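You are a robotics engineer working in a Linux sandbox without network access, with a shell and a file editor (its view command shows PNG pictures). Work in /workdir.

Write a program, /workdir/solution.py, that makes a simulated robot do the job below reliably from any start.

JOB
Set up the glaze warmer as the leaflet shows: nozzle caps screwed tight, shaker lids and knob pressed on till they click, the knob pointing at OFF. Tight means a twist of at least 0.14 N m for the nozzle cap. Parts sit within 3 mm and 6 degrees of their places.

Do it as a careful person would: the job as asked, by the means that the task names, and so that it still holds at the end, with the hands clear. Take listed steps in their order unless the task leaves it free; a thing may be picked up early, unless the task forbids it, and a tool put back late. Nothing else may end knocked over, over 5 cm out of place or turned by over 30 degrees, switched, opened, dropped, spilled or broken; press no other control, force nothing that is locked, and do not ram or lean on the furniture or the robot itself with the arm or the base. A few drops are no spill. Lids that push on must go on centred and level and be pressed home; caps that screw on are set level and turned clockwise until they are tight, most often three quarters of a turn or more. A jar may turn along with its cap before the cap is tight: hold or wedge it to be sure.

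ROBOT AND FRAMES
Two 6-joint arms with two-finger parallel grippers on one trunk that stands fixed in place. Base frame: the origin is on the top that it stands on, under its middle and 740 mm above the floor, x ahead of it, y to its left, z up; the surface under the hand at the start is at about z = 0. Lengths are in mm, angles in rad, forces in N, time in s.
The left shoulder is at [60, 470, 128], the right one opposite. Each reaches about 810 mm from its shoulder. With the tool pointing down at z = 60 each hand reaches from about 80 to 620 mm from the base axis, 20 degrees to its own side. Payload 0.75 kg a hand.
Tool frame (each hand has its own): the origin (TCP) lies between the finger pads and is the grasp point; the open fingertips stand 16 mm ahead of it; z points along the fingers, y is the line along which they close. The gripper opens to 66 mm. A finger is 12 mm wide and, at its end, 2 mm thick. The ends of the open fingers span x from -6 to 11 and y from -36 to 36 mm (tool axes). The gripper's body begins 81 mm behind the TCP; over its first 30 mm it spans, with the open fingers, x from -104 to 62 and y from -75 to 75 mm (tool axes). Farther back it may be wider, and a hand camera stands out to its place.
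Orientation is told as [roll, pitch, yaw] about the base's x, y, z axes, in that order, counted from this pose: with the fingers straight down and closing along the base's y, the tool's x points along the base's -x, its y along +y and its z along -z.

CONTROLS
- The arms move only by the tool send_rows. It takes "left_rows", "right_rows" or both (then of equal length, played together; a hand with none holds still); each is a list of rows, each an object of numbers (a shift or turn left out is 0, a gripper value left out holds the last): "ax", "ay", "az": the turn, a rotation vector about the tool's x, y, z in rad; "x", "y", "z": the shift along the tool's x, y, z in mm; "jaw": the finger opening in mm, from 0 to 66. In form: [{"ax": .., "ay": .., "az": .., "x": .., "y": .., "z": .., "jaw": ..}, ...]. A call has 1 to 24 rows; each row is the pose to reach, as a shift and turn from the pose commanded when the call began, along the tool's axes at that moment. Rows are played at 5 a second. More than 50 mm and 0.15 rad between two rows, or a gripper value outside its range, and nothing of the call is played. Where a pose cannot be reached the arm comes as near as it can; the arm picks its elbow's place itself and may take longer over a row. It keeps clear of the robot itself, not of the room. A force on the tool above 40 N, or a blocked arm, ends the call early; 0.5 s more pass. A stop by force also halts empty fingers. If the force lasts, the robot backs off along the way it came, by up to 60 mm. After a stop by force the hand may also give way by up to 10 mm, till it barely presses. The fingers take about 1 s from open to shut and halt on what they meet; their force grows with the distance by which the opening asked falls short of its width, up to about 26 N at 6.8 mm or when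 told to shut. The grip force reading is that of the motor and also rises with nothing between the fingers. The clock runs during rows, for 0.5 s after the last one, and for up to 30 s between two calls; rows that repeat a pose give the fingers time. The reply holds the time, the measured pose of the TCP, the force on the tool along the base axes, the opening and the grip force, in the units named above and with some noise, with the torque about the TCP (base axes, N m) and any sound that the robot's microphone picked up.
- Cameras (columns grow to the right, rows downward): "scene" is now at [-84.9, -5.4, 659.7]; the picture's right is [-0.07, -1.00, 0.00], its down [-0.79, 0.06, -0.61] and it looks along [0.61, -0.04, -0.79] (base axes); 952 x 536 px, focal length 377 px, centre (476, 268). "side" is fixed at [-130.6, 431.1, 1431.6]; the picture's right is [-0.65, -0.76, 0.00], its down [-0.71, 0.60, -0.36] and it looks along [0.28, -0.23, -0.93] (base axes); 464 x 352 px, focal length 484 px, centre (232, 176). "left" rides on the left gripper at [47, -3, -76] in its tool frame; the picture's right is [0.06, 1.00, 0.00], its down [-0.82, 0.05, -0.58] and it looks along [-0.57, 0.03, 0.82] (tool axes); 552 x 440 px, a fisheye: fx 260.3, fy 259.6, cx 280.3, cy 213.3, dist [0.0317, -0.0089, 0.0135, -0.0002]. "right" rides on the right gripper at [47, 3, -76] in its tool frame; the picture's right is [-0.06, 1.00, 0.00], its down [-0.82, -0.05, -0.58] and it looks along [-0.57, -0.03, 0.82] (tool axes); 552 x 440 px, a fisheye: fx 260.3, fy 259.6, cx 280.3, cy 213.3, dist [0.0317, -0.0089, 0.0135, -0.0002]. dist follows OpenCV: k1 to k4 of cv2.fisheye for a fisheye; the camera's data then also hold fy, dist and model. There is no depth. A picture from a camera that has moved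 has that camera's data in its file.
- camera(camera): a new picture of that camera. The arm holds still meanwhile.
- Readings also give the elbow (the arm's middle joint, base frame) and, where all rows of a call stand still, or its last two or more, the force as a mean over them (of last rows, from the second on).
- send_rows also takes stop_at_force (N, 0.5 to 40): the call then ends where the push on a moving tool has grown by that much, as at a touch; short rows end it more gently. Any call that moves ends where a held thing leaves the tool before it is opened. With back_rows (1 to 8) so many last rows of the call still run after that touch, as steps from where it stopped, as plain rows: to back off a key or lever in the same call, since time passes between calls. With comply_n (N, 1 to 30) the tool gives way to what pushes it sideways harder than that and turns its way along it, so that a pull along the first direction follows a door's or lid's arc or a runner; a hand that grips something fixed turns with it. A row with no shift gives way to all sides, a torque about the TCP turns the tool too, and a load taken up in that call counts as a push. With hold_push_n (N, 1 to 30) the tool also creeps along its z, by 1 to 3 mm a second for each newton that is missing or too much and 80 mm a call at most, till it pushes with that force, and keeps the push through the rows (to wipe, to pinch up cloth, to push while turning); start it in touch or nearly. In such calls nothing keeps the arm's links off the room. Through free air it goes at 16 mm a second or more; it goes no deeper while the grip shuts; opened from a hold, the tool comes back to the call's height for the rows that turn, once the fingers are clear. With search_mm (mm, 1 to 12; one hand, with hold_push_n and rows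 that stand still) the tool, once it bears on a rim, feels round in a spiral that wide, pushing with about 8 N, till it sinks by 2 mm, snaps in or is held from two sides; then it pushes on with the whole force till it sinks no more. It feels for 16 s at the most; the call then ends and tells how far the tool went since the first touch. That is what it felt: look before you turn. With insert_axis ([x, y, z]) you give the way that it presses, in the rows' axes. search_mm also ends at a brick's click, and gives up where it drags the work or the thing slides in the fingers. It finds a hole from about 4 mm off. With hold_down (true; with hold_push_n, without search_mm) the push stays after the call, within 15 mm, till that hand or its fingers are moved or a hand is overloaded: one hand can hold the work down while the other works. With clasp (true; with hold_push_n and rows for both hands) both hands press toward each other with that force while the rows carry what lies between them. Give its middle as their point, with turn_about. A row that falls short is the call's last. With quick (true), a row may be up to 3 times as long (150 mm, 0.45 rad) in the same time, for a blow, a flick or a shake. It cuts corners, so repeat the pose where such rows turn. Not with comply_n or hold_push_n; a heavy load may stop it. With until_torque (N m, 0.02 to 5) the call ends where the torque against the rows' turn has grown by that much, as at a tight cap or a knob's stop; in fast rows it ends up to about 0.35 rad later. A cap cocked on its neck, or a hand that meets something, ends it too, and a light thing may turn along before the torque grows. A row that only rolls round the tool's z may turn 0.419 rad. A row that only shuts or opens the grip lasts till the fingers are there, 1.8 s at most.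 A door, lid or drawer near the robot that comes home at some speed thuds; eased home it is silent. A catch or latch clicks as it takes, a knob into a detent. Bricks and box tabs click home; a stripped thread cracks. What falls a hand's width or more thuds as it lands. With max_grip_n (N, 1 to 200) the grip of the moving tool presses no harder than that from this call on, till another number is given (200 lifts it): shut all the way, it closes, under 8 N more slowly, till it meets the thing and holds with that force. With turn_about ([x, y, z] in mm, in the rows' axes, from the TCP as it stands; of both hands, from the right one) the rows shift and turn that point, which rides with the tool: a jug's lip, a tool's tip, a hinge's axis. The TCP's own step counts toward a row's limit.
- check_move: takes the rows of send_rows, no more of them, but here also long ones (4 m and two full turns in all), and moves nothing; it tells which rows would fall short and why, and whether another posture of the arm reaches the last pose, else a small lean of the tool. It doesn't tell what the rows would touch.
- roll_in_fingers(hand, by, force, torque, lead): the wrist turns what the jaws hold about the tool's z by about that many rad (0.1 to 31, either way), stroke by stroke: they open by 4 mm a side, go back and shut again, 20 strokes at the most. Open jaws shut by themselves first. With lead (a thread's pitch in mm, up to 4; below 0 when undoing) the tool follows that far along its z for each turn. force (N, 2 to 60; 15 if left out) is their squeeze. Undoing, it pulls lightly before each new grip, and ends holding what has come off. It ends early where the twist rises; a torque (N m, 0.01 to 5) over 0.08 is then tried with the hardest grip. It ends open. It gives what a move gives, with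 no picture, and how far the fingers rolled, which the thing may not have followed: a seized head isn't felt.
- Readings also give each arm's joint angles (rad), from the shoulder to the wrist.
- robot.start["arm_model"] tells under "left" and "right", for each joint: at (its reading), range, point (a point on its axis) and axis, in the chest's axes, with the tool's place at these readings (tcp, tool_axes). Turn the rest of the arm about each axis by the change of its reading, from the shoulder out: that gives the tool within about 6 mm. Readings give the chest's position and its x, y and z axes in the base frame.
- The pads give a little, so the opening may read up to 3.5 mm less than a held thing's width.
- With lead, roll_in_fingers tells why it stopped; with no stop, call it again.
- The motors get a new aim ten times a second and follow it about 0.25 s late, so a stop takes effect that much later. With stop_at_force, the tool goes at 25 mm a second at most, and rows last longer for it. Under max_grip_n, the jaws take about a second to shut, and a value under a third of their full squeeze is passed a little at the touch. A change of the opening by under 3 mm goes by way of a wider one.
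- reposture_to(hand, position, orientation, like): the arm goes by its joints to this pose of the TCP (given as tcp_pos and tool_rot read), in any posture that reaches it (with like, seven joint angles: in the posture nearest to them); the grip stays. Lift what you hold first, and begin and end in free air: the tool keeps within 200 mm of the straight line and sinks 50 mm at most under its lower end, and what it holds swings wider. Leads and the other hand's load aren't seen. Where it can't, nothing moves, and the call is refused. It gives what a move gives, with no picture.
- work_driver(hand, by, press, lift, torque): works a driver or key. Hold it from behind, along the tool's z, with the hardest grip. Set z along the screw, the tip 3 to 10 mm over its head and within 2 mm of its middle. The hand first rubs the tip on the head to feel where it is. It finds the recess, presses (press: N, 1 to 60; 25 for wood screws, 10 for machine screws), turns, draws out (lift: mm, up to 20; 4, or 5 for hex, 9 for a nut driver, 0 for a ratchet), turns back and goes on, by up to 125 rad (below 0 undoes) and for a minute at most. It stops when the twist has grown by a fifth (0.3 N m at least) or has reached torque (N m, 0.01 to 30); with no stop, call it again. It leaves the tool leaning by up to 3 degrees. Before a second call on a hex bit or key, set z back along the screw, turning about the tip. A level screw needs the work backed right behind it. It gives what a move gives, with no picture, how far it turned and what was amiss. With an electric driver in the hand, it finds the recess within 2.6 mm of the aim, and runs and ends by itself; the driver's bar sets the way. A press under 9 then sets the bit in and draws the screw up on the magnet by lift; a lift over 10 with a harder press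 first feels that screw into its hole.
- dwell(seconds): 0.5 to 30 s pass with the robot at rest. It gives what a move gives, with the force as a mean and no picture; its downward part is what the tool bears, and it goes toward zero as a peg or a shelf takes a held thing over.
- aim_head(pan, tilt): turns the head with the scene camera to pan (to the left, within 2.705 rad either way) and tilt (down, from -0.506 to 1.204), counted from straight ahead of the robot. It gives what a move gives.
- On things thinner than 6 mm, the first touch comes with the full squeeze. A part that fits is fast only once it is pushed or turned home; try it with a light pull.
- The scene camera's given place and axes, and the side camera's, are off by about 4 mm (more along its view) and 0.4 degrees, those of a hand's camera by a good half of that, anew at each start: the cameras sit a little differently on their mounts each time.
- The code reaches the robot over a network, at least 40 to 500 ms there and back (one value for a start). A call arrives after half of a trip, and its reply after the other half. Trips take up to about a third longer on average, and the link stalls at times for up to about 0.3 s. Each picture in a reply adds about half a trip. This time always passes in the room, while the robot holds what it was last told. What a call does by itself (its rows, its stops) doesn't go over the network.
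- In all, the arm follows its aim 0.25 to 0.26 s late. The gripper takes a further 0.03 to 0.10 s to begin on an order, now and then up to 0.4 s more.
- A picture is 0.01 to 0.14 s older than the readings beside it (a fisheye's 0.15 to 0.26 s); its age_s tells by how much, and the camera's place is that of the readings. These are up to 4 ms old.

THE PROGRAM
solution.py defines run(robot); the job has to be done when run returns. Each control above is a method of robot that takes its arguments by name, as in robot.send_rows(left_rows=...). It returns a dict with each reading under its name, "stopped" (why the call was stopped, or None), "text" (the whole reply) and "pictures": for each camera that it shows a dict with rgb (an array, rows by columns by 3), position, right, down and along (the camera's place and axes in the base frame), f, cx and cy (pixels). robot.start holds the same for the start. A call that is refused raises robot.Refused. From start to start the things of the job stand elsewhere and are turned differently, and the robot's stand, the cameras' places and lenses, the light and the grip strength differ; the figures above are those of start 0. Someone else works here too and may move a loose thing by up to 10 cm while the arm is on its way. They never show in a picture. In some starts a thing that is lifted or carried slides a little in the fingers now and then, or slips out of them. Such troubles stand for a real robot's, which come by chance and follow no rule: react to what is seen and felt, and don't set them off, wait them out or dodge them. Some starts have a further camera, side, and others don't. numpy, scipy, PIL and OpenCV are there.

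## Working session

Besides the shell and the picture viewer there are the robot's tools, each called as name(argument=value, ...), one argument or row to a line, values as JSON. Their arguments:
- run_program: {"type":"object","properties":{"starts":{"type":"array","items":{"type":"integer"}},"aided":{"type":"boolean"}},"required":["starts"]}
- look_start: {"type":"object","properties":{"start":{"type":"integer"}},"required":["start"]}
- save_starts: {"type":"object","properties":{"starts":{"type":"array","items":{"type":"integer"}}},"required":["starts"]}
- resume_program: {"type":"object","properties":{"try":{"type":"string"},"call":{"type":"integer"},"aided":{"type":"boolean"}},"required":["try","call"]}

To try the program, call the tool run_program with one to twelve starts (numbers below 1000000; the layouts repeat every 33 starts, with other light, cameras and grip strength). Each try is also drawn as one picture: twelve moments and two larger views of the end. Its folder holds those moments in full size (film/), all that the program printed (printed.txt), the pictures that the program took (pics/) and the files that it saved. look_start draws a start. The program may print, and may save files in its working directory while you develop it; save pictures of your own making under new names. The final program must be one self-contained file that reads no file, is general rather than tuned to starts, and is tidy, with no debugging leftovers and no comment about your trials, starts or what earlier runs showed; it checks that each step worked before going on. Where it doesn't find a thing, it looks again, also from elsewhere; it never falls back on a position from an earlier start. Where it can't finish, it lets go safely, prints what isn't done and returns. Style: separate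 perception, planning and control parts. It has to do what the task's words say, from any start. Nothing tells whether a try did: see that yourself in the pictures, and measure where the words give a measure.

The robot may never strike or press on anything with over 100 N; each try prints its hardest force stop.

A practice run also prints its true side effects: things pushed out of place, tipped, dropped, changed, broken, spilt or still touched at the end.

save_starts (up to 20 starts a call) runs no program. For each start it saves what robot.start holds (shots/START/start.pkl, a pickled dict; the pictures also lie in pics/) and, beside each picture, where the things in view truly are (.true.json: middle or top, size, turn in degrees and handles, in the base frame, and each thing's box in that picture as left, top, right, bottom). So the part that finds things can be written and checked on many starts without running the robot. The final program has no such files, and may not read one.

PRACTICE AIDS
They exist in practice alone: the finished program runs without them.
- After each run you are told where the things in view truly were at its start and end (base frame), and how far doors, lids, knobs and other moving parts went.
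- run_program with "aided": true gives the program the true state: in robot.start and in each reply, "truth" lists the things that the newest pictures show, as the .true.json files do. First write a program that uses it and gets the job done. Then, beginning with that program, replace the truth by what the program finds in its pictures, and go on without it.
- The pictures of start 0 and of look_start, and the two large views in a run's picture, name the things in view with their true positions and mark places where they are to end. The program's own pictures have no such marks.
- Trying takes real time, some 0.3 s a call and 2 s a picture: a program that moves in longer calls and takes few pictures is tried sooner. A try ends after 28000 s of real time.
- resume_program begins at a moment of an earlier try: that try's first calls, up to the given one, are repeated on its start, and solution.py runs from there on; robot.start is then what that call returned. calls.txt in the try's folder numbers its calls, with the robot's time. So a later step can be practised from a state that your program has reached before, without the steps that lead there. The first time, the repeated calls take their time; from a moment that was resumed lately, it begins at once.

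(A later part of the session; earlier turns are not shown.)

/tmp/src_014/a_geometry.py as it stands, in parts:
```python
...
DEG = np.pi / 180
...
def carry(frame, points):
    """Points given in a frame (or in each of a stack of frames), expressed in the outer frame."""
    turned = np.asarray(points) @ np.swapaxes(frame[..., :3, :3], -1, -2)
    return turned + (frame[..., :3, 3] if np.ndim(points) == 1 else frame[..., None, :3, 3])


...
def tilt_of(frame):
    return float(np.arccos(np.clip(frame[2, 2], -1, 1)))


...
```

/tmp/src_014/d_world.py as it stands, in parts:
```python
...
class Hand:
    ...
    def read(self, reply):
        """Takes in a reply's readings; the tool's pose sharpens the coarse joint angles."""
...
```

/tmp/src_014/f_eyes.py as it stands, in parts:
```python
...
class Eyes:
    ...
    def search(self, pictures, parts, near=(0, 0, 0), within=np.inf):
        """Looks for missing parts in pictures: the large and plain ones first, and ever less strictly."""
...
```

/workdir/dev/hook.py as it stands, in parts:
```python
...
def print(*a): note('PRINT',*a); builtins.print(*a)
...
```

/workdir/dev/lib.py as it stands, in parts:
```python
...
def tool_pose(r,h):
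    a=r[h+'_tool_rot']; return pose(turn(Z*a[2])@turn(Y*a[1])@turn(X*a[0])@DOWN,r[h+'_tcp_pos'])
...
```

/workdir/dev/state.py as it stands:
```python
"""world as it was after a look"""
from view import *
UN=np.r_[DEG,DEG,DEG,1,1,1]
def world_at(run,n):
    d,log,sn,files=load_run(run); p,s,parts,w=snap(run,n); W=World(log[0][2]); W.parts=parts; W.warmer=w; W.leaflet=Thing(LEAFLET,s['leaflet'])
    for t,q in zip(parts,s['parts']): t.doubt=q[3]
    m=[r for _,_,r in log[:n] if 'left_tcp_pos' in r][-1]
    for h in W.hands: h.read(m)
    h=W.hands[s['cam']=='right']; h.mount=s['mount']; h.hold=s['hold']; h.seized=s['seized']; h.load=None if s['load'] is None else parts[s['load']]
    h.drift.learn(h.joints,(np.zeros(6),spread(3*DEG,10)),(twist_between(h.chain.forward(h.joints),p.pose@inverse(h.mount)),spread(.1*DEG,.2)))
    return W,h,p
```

```bash
cd /workdir && grep -E "PLAN|PRINT|press|knob|TEXT| gap " runs/014_start84/notes.txt | grep -v route | tail -62 | cut -c1-170; echo == 72; grep -B14 -A14 "passed its limit" runs/014_start72/notes.txt | cut -c1-250 | head -60
```

```text
605 1108    pic 177 heat knob true [-46.0 -91.0  59.0] tilt 1 yaw -91.0 est-true [ 0.3 -0.3  0.6] tilt 0.4
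605 1108  PECK heat knob 2 -7.1 -6.9
606 1110 TEXT send_rows heard: snap
606 1110  press 10 0 0.3 [5.5, 8.1, 22.0]
607 1111  press 16 0 0.3 [7.7, 9.5, 28.5]
608 1112  press 22 0 0.3 [8.5, 8.6, 34.2]
609 1113  press 28 0 0.3 [5.8, 4.3, 34.5]
609 1113 PRINT in mount <run_path>.Setback: the heat knob doesn't click
609 1113 PRINT the heat knob doesn't click
609 1113 PLAN heat knob right final cost 1.1 lean 0 0 [ 279.1 -114.3   59.6]
610 1115 TEXT send_rows heard: pop
611 1115    pic 178 heat knob true [-47.0 -91.0  89.0] tilt 1 yaw -90.0 est-true [ 0.6 -0.5  0.3] tilt 1.0
613 1118    pic 179 heat knob true [-48.0 -90.0  74.0] tilt 1 yaw -90.0 est-true [ 0.8 -0.2  0.5] tilt 0.3
617 1123    pic 180 heat knob true [-46.0 -91.0  60.0] tilt 1 yaw -90.0 est-true [ 0.8 -0.9  0.5] tilt 0.5
617 1123  PECK heat knob 0 -6.2 -6.0
618 1125 TEXT send_rows heard: snap
618 1125  press 10 0 0.2 [8.2, 9.9, 20.5]
619 1126  press 16 0 0.1 [4.1, 5.4, 22.6]
620 1127  press 22 0 0.1 [2.4, 1.6, 25.6]
621 1128  press 28 0 0.1 [6.7, 12.4, 36.9]
621 1128 PRINT in mount <run_path>.Setback: the heat knob doesn't click
621 1128 PRINT the heat knob doesn't click
622 1133 TEXT send_rows heard: pop
624 1136    pic 181 heat knob true [ 146.0 -199.0   44.0] tilt 1 yaw 120.0 est-true [ 1.5 -2.2 -1.4] tilt 0.2
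630 1144    reversed heat knob 0.89 0.64
630 1144    pic 182 heat knob true [ 141.0 -196.0   23.0] tilt 0 yaw 120.0 est-true [ 0.7 -0.9 -0.4] tilt 0.0
630 1144 PLAN heat knob right final cost 0.7 lean 0 0 [ 466.7 -219.5   22.6]
632 1146    reversed heat knob 0.88 0.65
632 1146    pic 183 heat knob true [ 141.0 -196.0   23.0] tilt 0 yaw 120.0 est-true [ 0.5 -0.3 -0.4] tilt 0.1
634 1149    reversed heat knob 0.85 0.65
634 1149    pic 184 heat knob true [ 141.0 -196.0   23.0] tilt 0 yaw 120.0 est-true [ 0.8 -2.2 -0.7] tilt 0.2
636 1152  gap 12.2 12.4 0.0
639 1160    pic 185 heat knob true [-47.0 -92.0  92.0] tilt 1 yaw -89.0 est-true [-0.0 -0.4 -0.0] tilt 1.1
641 1162    pic 186 heat knob true [-45.0 -91.0  73.0] tilt 1 yaw -90.0 est-true [ 0.1 -0.8 -0.3] tilt 0.4
649 1174    pic 187 heat knob true [-45.0 -91.0  66.0] tilt 1 yaw -90.0 est-true [ 1.0 -0.2 -0.1] tilt 0.2
649 1174  PECK heat knob 0 -0.7 -0.6
652 1177    pic 188 heat knob true [-48.0 -92.0  71.0] tilt 1 yaw -89.0 est-true [ 1.0 -0.6  0.2] tilt 0.5
655 1181    pic 189 heat knob true [-46.0 -92.0  61.0] tilt 1 yaw -89.0 est-true [ 0.4 -0.2 -0.3] tilt 0.8
655 1181  PECK heat knob 1 -6.1 -5.7
656 1183 TEXT send_rows heard: snap
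656 1183  press 10 1 -0.2 [7.2, 12.1, 16.6]
658 1186 TEXT send_rows heard: pop
659 1186    pic 190 heat knob true [-46.0 -92.0  58.0] tilt 0 yaw -89.0 est-true [ 0.4  0.2 -0.0] tilt 0.8
659 1186  confirm heat knob 0.80 0.78 [-0.7 -0.4  2.3 -0.3  0.1  1.4] [-0.1  5.7  2.1  0.2  0.2  3.7]
659 1186 SEATED heat knob
659 1186 PLAN heat knob right final cost 2.1 lean 15 15 [ 279.1 -114.8   58.0]
662 1194    reversed heat knob 0.69 0.51
662 1194    pic 191 heat knob true [-46.0 -92.0  58.0] tilt 0 yaw -89.0 est-true [ 0.6 -0.2 -0.1] tilt 0.5
664 1197    reversed heat knob 0.71 0.53
664 1197    pic 192 heat knob true [-46.0 -92.0  58.0] tilt 0 yaw -89.0 est-true [ 0.7 -0.1 -0.5] tilt 0.4
667 1202  gap 12.1 12.4 0.0
669 1204    pic 193 heat knob true [-47.0 -93.0  93.0] tilt 0 yaw -89.0 est-true [ 1.5 -1.1 -1.5] tilt 0.4
671 1206    pic 194 heat knob true [-47.0 -90.0  73.0] tilt 0 yaw -89.0 est-true [ 1.4 -0.8 -1.3] tilt 0.0
679 1218    pic 195 heat knob true [-47.0 -91.0  63.0] tilt 0 yaw -90.0 est-true [ 2.0 -0.9 -0.1] tilt 0.0
679 1218  PECK heat knob 0 -3.8 -3.7
680 1220 TEXT send_rows heard: snap
680 1220  press 10 1 -0.6 [8.3, 9.2, 17.9]
683 1223    pic 196 heat knob true [-46.0 -91.0  57.0] tilt 0 yaw -91.0 est-true [ 0.8 -0.8 -0.7] tilt 0.7
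683 1223  confirm heat knob 0.65 0.66 [ 0.1  0.7 -0.6 -0.1  0.2 -0.3] [ 0.4  1.0 -0.5  0.2  0.2 -0.8]
683 1223 SEATED heat knob
699 1256 PRINT The glaze warmer is set up.
699 1256 PRINT real 2985 waiting 2503 calls 699 pics 203 clock 1255.6
== 72
129 235    look l [-0.2 -1.0 -0.1 -3.2  1.3  0.2] sd [0.3 0.1 0.2 0.4 1.2 0.2] warmnan stra0.85 
129 235    pic 43 strawberry bottle true [-190.0  256.0   21.0] tilt 90 yaw 91.0 est-true [-1.5 -1.0 -0.0] tilt 90.0
129 235   steer [ 0.3  1.4 -0.4 -0.3 -1.1 -1.5]
130 237   mv l 5 dq [  3.1  26.3 -12.8   1.7  12.0  -4.6] miss [ 1.6 -3.8  0.0 -1.7 -0.4  2.8] lead [-5.7  1.6  5.8  6.6 -3.3 -9.3] -+++-- free F7
130 237   steer [-0.0  0.2  0.0 -0.3  0.0 -0.5]
131 238  gap 41.3 42.0 0.0
131 238  route left gap 23.6 top 146
133 245   mv l 26 dq [1253.8   53.8 -211.7 -725.9  102.7 -732.9] miss [-1.2 -4.7  8.0  6.7 -1.4 -0.4] lead [-4.2  4.0 -2.2 -6.0 -2.1  1.8] 0++--+ free F6
134 245    load 0.81 [-0.2 -0.5 -0.0 -0.1  0.1 -0.8] 0.81 [-0.2 -0.5 -0.0 -0.1  0.0 -0.9]
134 245    look l [ 1.2  2.6  0.2  5.8 -8.7 10.0] sd [0.2 0.4 0.2 1.2 1.0 1.0] warm0.89 pand0.92 
134 245    pic 44 strawberry bottle true [-219.0  185.0   40.0] tilt 91 yaw -45.0 est-true [-5.0 -2.7 10.1] tilt 91.5
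134 245   steer [ -0.9  -3.1  -0.4  -0.6   4.6 -21.7]
135 247   mv l 5 dq [ 33.3  51.9  39.3 -35.6 -68.6  91.0] miss [ -0.0  -3.6  -3.3   6.2   6.5 -10.0] lead [-5.4  6.5  4.7 -9.2 -8.8 11.8] -++--+ free F14
136 248   mv l 2 dq [ -0.4  16.3   3.4  -1.4 -18.3   6.6] miss [  0.6 -13.4  -2.6  -1.8  15.1  -6.8] lead [ -5.6  18.5   6.1  -3.8 -19.8  11.1] 0+00-+ touch F27
137 250 PRINT stopped in row 3 (left hand): the force on the tool passed its limit at 40 N (the readings are from after the 
137 250 PLAN strawberry bottle left [ 68.3 198.3  21.0] cost 1.4 lean 39 40 [110.3 255.7  50.1]
137 250  route left gap 12.8 top 40
139 252   mv l 4 dq [-11.0  16.6 -81.2  -3.4  57.2 -21.4] miss [-4.0  7.8  0.6  0.0 -8.3 -8.1] lead [ -1.4  -2.7 -14.4  -5.6  10.2   1.7] -+-0+- free F13
140 252    load 0.80 [ 0.7 -0.8  0.3  0.4  0.5 -1.6] 0.80 [ 1.0 -0.9  0.6  0.5  0.4 -1.7]
140 252    look l [-0.2  0.3 -0.2 -0.2 -0.5  0.2] sd [0.1 0.4 0.2 1.0 0.7 1.0] warm0.90 pand0.91 
140 252    pic 45 strawberry bottle true [-219.0  169.0   29.0] tilt 90 yaw -46.0 est-true [-5.1 -3.7  9.7] tilt 90.8
140 252   steer [-0.5 -1.6  0.1 -0.1  1.3 -9.5]
141 254   mv l 5 dq [ 13.5  24.7  13.5 -16.7 -25.4  45.7] miss [-0.2 -3.5 -3.0  2.1  1.9 -5.9] lead [-3.7  3.0  6.4 -7.6 -5.9 10.8] -++--+ free F14
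142 255   mv l 2 dq [ -0.4  15.0   3.3  -1.4 -16.7   6.7] miss [  0.6 -13.7  -3.3   0.1  17.0  -6.5] lead [ -3.9  15.0   8.7  -7.1 -22.4  14.2] 0+00-+ touch F28
144 258   mv l 5 dq [  43.6  -26.7 -110.6   34.1  136.4  -22.9] miss [-2.6  2.3 -4.7 -0.8  2.5 -0.7] lead [  5.3 -33.4  -9.2   2.2   2.2  -1.5] +--++- free F9
145 258    look l [-0.7 -1.5 -0.4  4.6  2.1 -9.2] sd [0.1 0.1 0.1 0.6 0.6 0.2] warm0.83 stra0.85 pand0.93 
145 258    pic 46 strawberry bottle true [-219.0  170.0   21.0] tilt 90 yaw -46.0 est-true [ 1.4 -3.6  0.3] tilt 89.8
145 258 PLAN strawberry bottle left [110.0 240.0   0.0] cost 10.3 lean 30 60 [116.7 239.8  21.3]
145 258  route left gap 21.9 top 103
```

```bash
cd /workdir && grep -E "PLAN|PRINT|press|PECK|TEXT| gap " runs/014_start84/notes.txt | grep -v route | awk '$1>535 && $1<606' | cut -c1-170; grep -h "heard" runs/0{10,13,14}*/notes.txt | sed 's/.*heard/heard/' | cut -c1-40 | sort | uniq -c; echo; awk '$1>=103 && $1<=114' runs/014_start84/notes.txt | cut -c1-250;  echo; awk '$1>=158 && $1<=170' runs/014_start84/notes.txt | cut -c1-250
```

```text
537 1006  gap 41.7 43.0 0.0
547 1022  PECK lid of the blue shaker 0 -5.5 -5.0
548 1024 TEXT send_rows heard: snap
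548 1024  press 10 1 -0.2 [5.5, 13.3, 21.6]
551 1027 PLAN heat knob right final cost 2.7 lean 15 15 [ 471.4 -140.4   22.2]
556 1038  gap 12.1 12.4 0.0
563 1049  PECK heat knob 0 -2.5 -2.4
571 1059  PECK heat knob 1 -4.7 -4.4
572 1061 TEXT send_rows heard: snap
572 1061  press 10 1 -0.9 [8.1, 6.8, 10.5]
574 1064 TEXT send_rows heard: pop
575 1064 PLAN heat knob right final cost 0.5 lean 1 0 [ 279.3 -115.3   56.3]
581 1078 TEXT send_rows heard: snap
581 1078  gap 12.1 12.4 0.0
582 1079 TEXT send_rows heard: pop
589 1087  PECK heat knob 0 -1.1 -0.9
599 1101  PECK heat knob 1 -1.7 -0.9
605 1108  PECK heat knob 2 -7.1 -6.9
      7 heard: pop
    132 heard: snap
      4 heard: thud

103 209  gap 41.4 42.0 0.0
103 209  route left gap 1.8 top 46
104 212   mv l 11 dq [ 101.8 -160.7   71.1  222.8 -214.5  934.7] miss [ 3.9 -2.8  2.2 -3.7  2.1  4.3] lead [  1.6 -22.4  -0.5   5.2  -4.4   0.8] +-++-+ free F11
105 212    load 0.88 [ 0.0  0.3 -0.0  0.0  0.1 -0.1] 0.88 [ 0.1  0.3  0.1  0.0  0.1 -0.1]
105 212    look l [-0.3  3.4 -0.1  6.4  0.5  6.8] sd [0.5 0.5 0.4 1.2 3.1 1.0] warm0.95 
105 212    pic 35 chocolate bottle true [-214.0  265.0   40.0] tilt 90 yaw -15.0 est-true [-0.5 -0.5  8.4] tilt 87.2
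105 212   steer [  0.3  -3.6   0.3   0.6  -0.8 -15.6]
106 214   mv l 6 dq [  57.3   32.2   37.7  -36.1 -124.7   51.5] miss [ 4.3 -3.5 -3.3  0.2 -0.1  9.8] lead [ -0.7   6.2   3.1   4.5  -4.1 -12.4] ++++-- free F12
107 215   mv l 2 dq [ -0.1  20.6   8.0  13.8 -25.5 -18.0] miss [  0.1 -10.3  -5.2   0.1   6.9   4.9] lead [ -0.8  15.8   7.3   4.5 -11.1 -10.8] 0+++-- touch F27
108 217   mv l 3 dq [ -0.3  31.7  12.6  15.3 -32.2 -24.5] miss [  2.3 -27.9  -7.2   3.2   7.1  14.9] lead [ -2.7  33.1   9.3   1.4 -11.2 -20.8] 0+++-- touch F38
110 221   mv l 4 dq [-49.8 -97.2 -31.1 -52.1 131.6  26.0] miss [-6.2  2.9 -4.2 -5.3  4.6  0.6] lead [  0.2 -23.3  -6.0   2.6  -1.9   0.2] ----++ free F10
111 221    look l [ 1.2 -2.1  0.9 -2.0 -4.4 -8.3] sd [0.2 0.1 0.2 0.3 1.5 0.2] warm0.87 choc0.83 
111 221    pic 36 chocolate bottle true [-211.0  257.0   21.0] tilt 90 yaw 46.0 est-true [ 0.3 -3.2  0.3] tilt 89.8
111 221 PLAN chocolate bottle left [130.0  80.0   0.0] cost 8.9 lean 45 45 [113.1 230.3  21.3]
111 221 PRINT the left arm finds no free way
111 221 PLAN chocolate bottle left [130.0  80.0   0.0] cost 8.9 lean 45 45 [113.1 230.3  21.3]
111 221 PRINT the left arm finds no free way
111 221 PLAN chocolate bottle left final cost 9.3 lean 45 45 [113.1 230.3  21.3]
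111 221 PRINT the left arm finds no free way
111 221 PLAN chocolate bottle left final cost 10.3 lean 45 45 [113.1 230.3  21.3]
111 221 PRINT the left arm finds no free way
111 221 PLAN chocolate bottle left [110.0 160.0   0.0] cost 10.9 lean 30 60 [113.1 230.3  21.3]
111 221  route left gap -0.5 top 84
113 258   mv l 27 dq [  701.9   411.5  -505.8  -713.0   626.3 -2046.0] miss [-0.0 -0.5  6.7  6.1 -4.8 -5.6] lead [  2.9   0.6 -12.9  -5.0   4.2  -0.6] ++--+- free F9
114 258    look l [ 1.2  1.4  0.6  1.3 -7.5 10.8] sd [0.2 0.3 0.1 1.0 1.0 0.8] warm0.85 choc0.07 pand0.90 
114 258    look l [ 1.0  1.4  0.4  1.2 -6.1 11.0] sd [0.2 0.3 0.1 1.1 1.1 0.8] warm0.85 pand0.91 
114 258    MISSED chocolate bottle refound [ 82.6 253.6  20.7] focus
114 258    pic 37 chocolate bottle true [-240.0  273.0   21.0] tilt 90 yaw 11.0 est-true [-1.2  4.2 -0.3] tilt 90.1
114 258 PRINT the chocolate bottle isn't where it was
114 258 PLAN chocolate bottle left [110.0 160.0   0.0] cost 10.5 lean 30 60 [ 82.6 253.6  20.7]
114 258  route left gap 25.0 top 82

158 345  gap 45.3 42.0 4.5
158 345  route left gap 12.9 top 372
160 361   mv l 42 dq [1434.9  -41.3  -80.1   -9.3 -130.1 3711.2] miss [ 1.6 -9.9  0.4  1.7  8.3 -0.4] lead [ -0.4 -18.2   0.8  -0.5  -9.3   1.7] +-+--+ free F12
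161 361    load 0.88 [-6.3 -0.4  0.1  0.1 -0.8  1.2] 0.90 [-8.1 -0.4  0.1  0.1 -0.6  1.1]
161 361    look l [-0.3 -0.4 -0.2 -5.4 -3.4  3.8] sd [0.3 0.2 0.3 0.7 2.2 0.6] warm0.84 
161 361    pic 51 strawberry bottle true [-217.0  265.0   43.0] tilt 91 yaw 134.0 est-true [-1.9 -5.1  2.3] tilt 90.5
161 361   steer [ -4.4  -3.7   0.3   4.8   3.9 -15.8]
162 363   mv l 6 dq [  17.8  -28.3   95.2  -67.9 -155.7   69.8] miss [-5.6  3.5  2.7  3.7  1.9 -5.9] lead [ 1.0  2.9 -1.9 -4.1 -6.0  7.6] -++--+ free F5
163 364   mv l 2 dq [ -0.0  13.8   6.9  -2.0 -20.6   2.8] miss [-2.6 -2.2  0.5  1.1  1.5 -1.7] lead [ 3.6  5.4 -1.7 -4.1 -7.0  6.1] 0++0-0 touch F6
164 366   mv l 2 dq [  2.6  16.4   6.1  -3.2 -22.4   4.5] miss [-2.6 -5.1 -2.8  2.9  0.6 -2.7] lead [ 2.8  8.2  1.6 -6.0 -6.0  7.2] 0++0-+ touch F15
166 370   mv l 4 dq [  6.2 -92.5 -39.2  10.1 131.7  -8.4] miss [ 0.9  5.5 -5.0 -5.4  1.0  5.6] lead [ -0.7 -23.0  -9.4   8.1   2.8  -8.8] +--++- free F11
167 370    look l [ 0.6  0.4  0.6  3.8 -1.4 -1.9] sd [0.1 0.1 0.1 0.3 1.2 0.2] warm0.86 stra0.94 
167 370    pic 52 strawberry bottle true [-211.0  268.0   21.0] tilt 90 yaw 135.0 est-true [ 0.7 -4.0 -0.0] tilt 89.9
167 370 PLAN strawberry bottle left [130.0 -80.0   0.0] cost 10.9 lean 45 45 [113.6 240.6  21.0]
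167 370  route left gap -13.5 top 58
169 378   mv l 27 dq [  457.1   678.1  -516.4  -325.4   647.9 -2535.5] miss [-8.3 -4.8 -0.7  3.1 -3.0 -6.5] lead [ 7.8 -2.0 -9.1 -4.3  5.9 -0.3] ++--+- free F11
170 378    look l [-0.1  1.3  0.2 -0.5  0.5  5.2] sd [0.2 0.3 0.2 1.0 1.1 0.8] warm0.90 stra0.04 pand0.93 
170 378    look l [-0.2  1.5  0.1 -0.9  1.7  6.5] sd [0.2 0.3 0.2 1.2 1.3 1.1] warm0.91 pand0.94 
170 378    MISSED strawberry bottle refound [ 84.0 276.6  32.6] focus
170 378    pic 53 strawberry bottle true [-233.0  298.0   21.0] tilt 90 yaw 102.0 est-true [-6.7  2.1 11.6] tilt 87.1
170 378 PRINT the strawberry bottle isn't where it was
170 378 PLAN strawberry bottle left [130.0 -80.0   0.0] cost 10.7 lean 42 45 [ 84.0 276.6  32.6]
170 378  route left gap 15.7 top 77
```

```bash
cd /workdir && OMP_NUM_THREADS=1 python3 dev/view.py 014_84 105,170,014_72:134 - 1 dr; cat > /tmp/a.py <<'E'
import sys; sys.path.insert(0,'/workdir/dev')
from state import *
import re
for r in ('010','013','014'):
  for d in sorted(glob.glob(f'/workdir/runs/{r}_*')):
    try: lines=open(d+'/notes.txt').read().split('\n'); log,sn=pickle.load(open(d+'/log.pkl','rb'))
    except Exception: continue
    kind=None
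    for l in lines:
        if 'PECK' in l: kind=l.split()[3]; pn=int(l.split()[0])
        if re.search(r' press \d+ 1',l) and kind=='heat':
            n=int(l.split()[0]); h='left' if 'left_rows' in log[n][1] else 'right'
            T=[tool_pose(log[k][2],h) for k in (n-2,n,n+1)]
            print(d[-11:],n,h,'press',(T[1][:3,3]-T[0][:3,3]),'open',(carry(T[2],16*Z)-carry(T[1],16*Z)),log[n+1][2][h+'_finger_gap'],log[n+1][2][h+'_force'],'lean %.0f'%(180-tilt_of(T[1])/DEG),'oor' if 'out of reach' in log[n+1][2]['text'] else '',[log[k][2].get('heard') for k in range(n+1,n+4) if log[k][2].get('heard')])
E
OMP_NUM_THREADS=1 python3 /tmp/a.py
```

```text
010_start15 646 right press [ 0.5 -0.1 -4.7] open [-1.42 -8.94 -1.35] 32.6 [2.1, -5.8, 20.4] lean 15  []
010_start16 527 right press [ 0.1 -0.1 -2.6] open [-4.    1.58 -4.21] 33.7 [0.3, 1.4, 9.0] lean 4  []
010_start23 776 right press [-0.1 -0.2 -3.7] open [-0.79  2.26 -2.3 ] 33.1 [2.1, 8.2, 13.8] lean 2  []
010_start27 600 right press [ 0.2 -0.1 -4.3] open [-7.18 -1.43 -7.61] 34.9 [3.7, 8.6, 10.7] lean 16  []
/010_start3 648 right press [ 0.1  0.1 -4.7] open [-2.66  2.1  -1.9 ] 33.5 [8.0, 18.5, 17.2] lean 1  []
/010_start5 725 right press [ 0.7  0.2 -6.2] open [-6.48 -1.02 -7.76] 35.2 [3.8, 7.9, 11.5] lean 10  []
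/010_start9 846 right press [ 0.3  0.1 -4.6] open [-3.04 -1.98 -3.21] 34.2 [3.3, 5.4, 13.4] lean 2  []
013_start35 616 right press [ 1.   0.  -5.6] open [-0.13  0.21 -0.11] 34.2 [0.0, 2.4, 1.3] lean 17 oor []
013_start36 546 right press [ 0.5  0.2 -3.7] open [-4.65 -1.37 -8.7 ] 34.4 [1.1, 2.2, 7.7] lean 1  []
013_start44 540 right press [-0.5 -0.2 -3.9] open [-0.96 -2.93 -3.81] 34.3 [0.0, 1.8, 11.6] lean 4  []
013_start47 536 right press [ 0.8 -0.6 -8.4] open [-8.44 -1.25 -7.81] 34.5 [2.2, 2.1, 9.6] lean 16  ['pop']
013_start47 557 right press [ 0.2 -0.4 -2.1] open [-1.81  2.22 -2.9 ] 33.2 [0.4, 3.9, 12.1] lean 2  []
013_start49 518 right press [-0.1  0.6 -4.5] open [-2.55  3.6  -2.71] 33.1 [3.6, 9.8, 15.9] lean 2  []
013_start50 479 right press [ 0.2  0.3 -4.5] open [ 0.05 -8.03  0.3 ] 32.5 [0.7, -4.0, 21.0] lean 2  []
013_start51 531 right press [ 0.2 -0.2 -2. ] open [-7.15 -1.49 -6.89] 34.3 [3.1, 4.9, 9.1] lean 14  []
013_start59 475 right press [-0.2 -0.3 -3.5] open [-1.29  3.62 -0.2 ] 33.3 [1.9, 6.2, 12.8] lean 2  []Traceback (most recent call last):
  File "/tmp/a.py", line 13, in <module>
    T=[tool_pose(log[k][2],h) for k in (n-2,n,n+1)]
       ~~~~~~~~~^^^^^^^^^^^^^
  File "/workdir/dev/lib.py", line 7, in tool_pose
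    a=r[h+'_tool_rot']; return pose(turn(Z*a[2])@turn(Y*a[1])@turn(X*a[0])@DOWN,r[h+'_tcp_pos'])
      ~^^^^^^^^^^^^^^^
KeyError: 'right_tool_rot'
```

View /workdir/v/a.png

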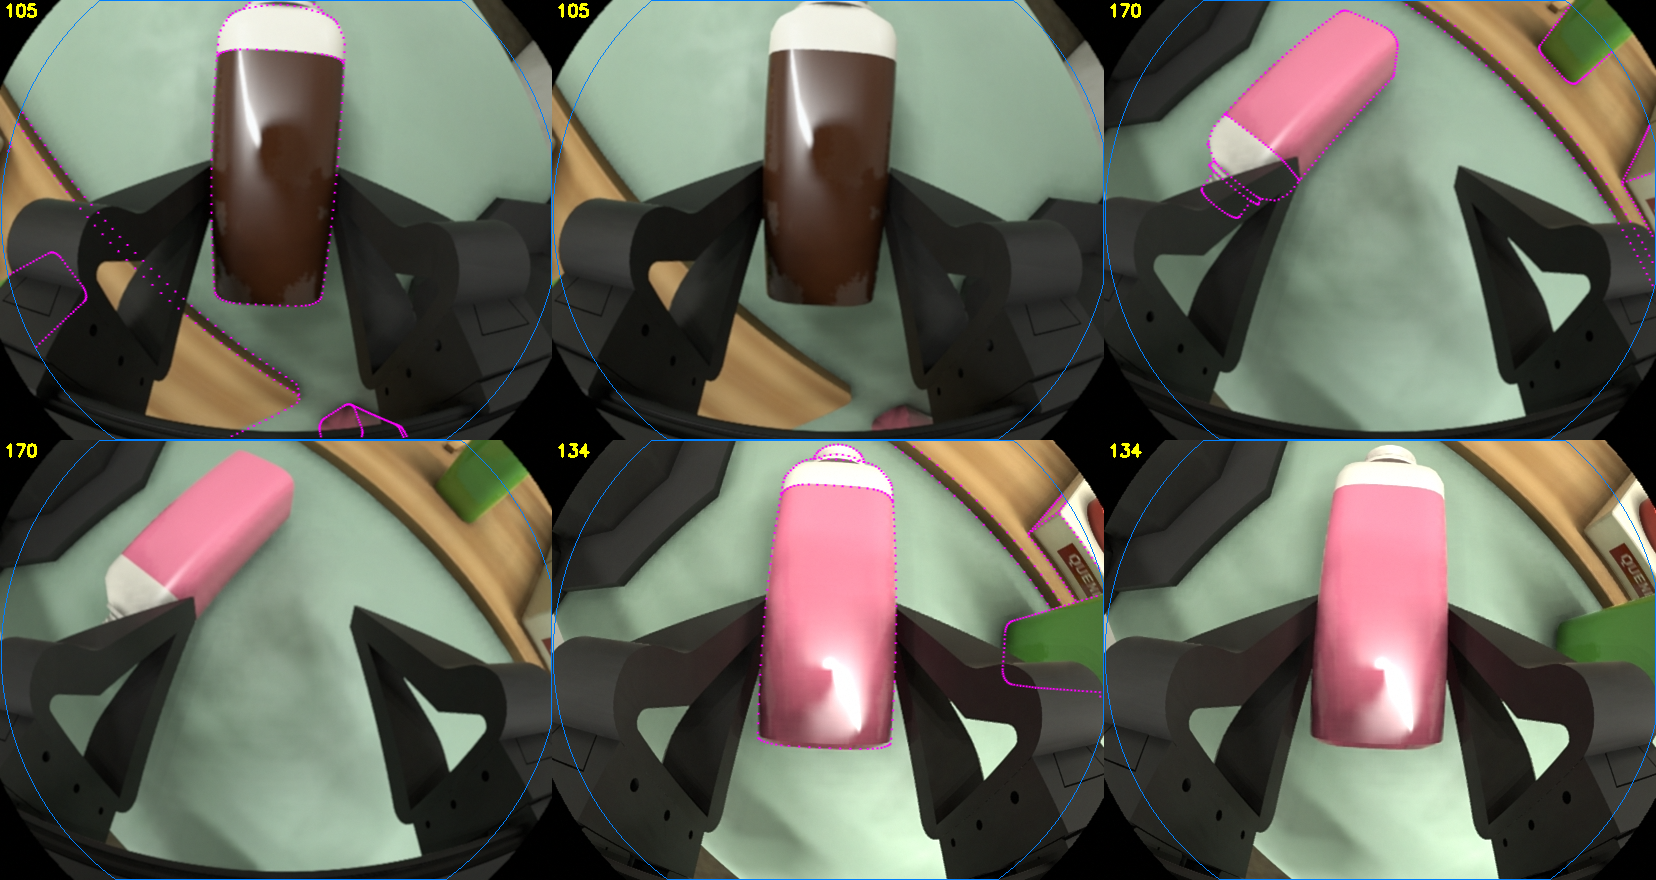

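```bash
cd /workdir; ls; wc -l src/*.py
```

```text
dev
exp
pics
runs
shots
solution.py
src
start0
v
   296 src/a_geometry.py
    54 src/b_colours.py
   247 src/b_models.py
   279 src/c_picture.py
   196 src/d_world.py
   348 src/e_search.py
   252 src/f_eyes.py
   490 src/g_plan.py
   154 src/h_control.py
   480 src/i_job.py
  2796 total
```

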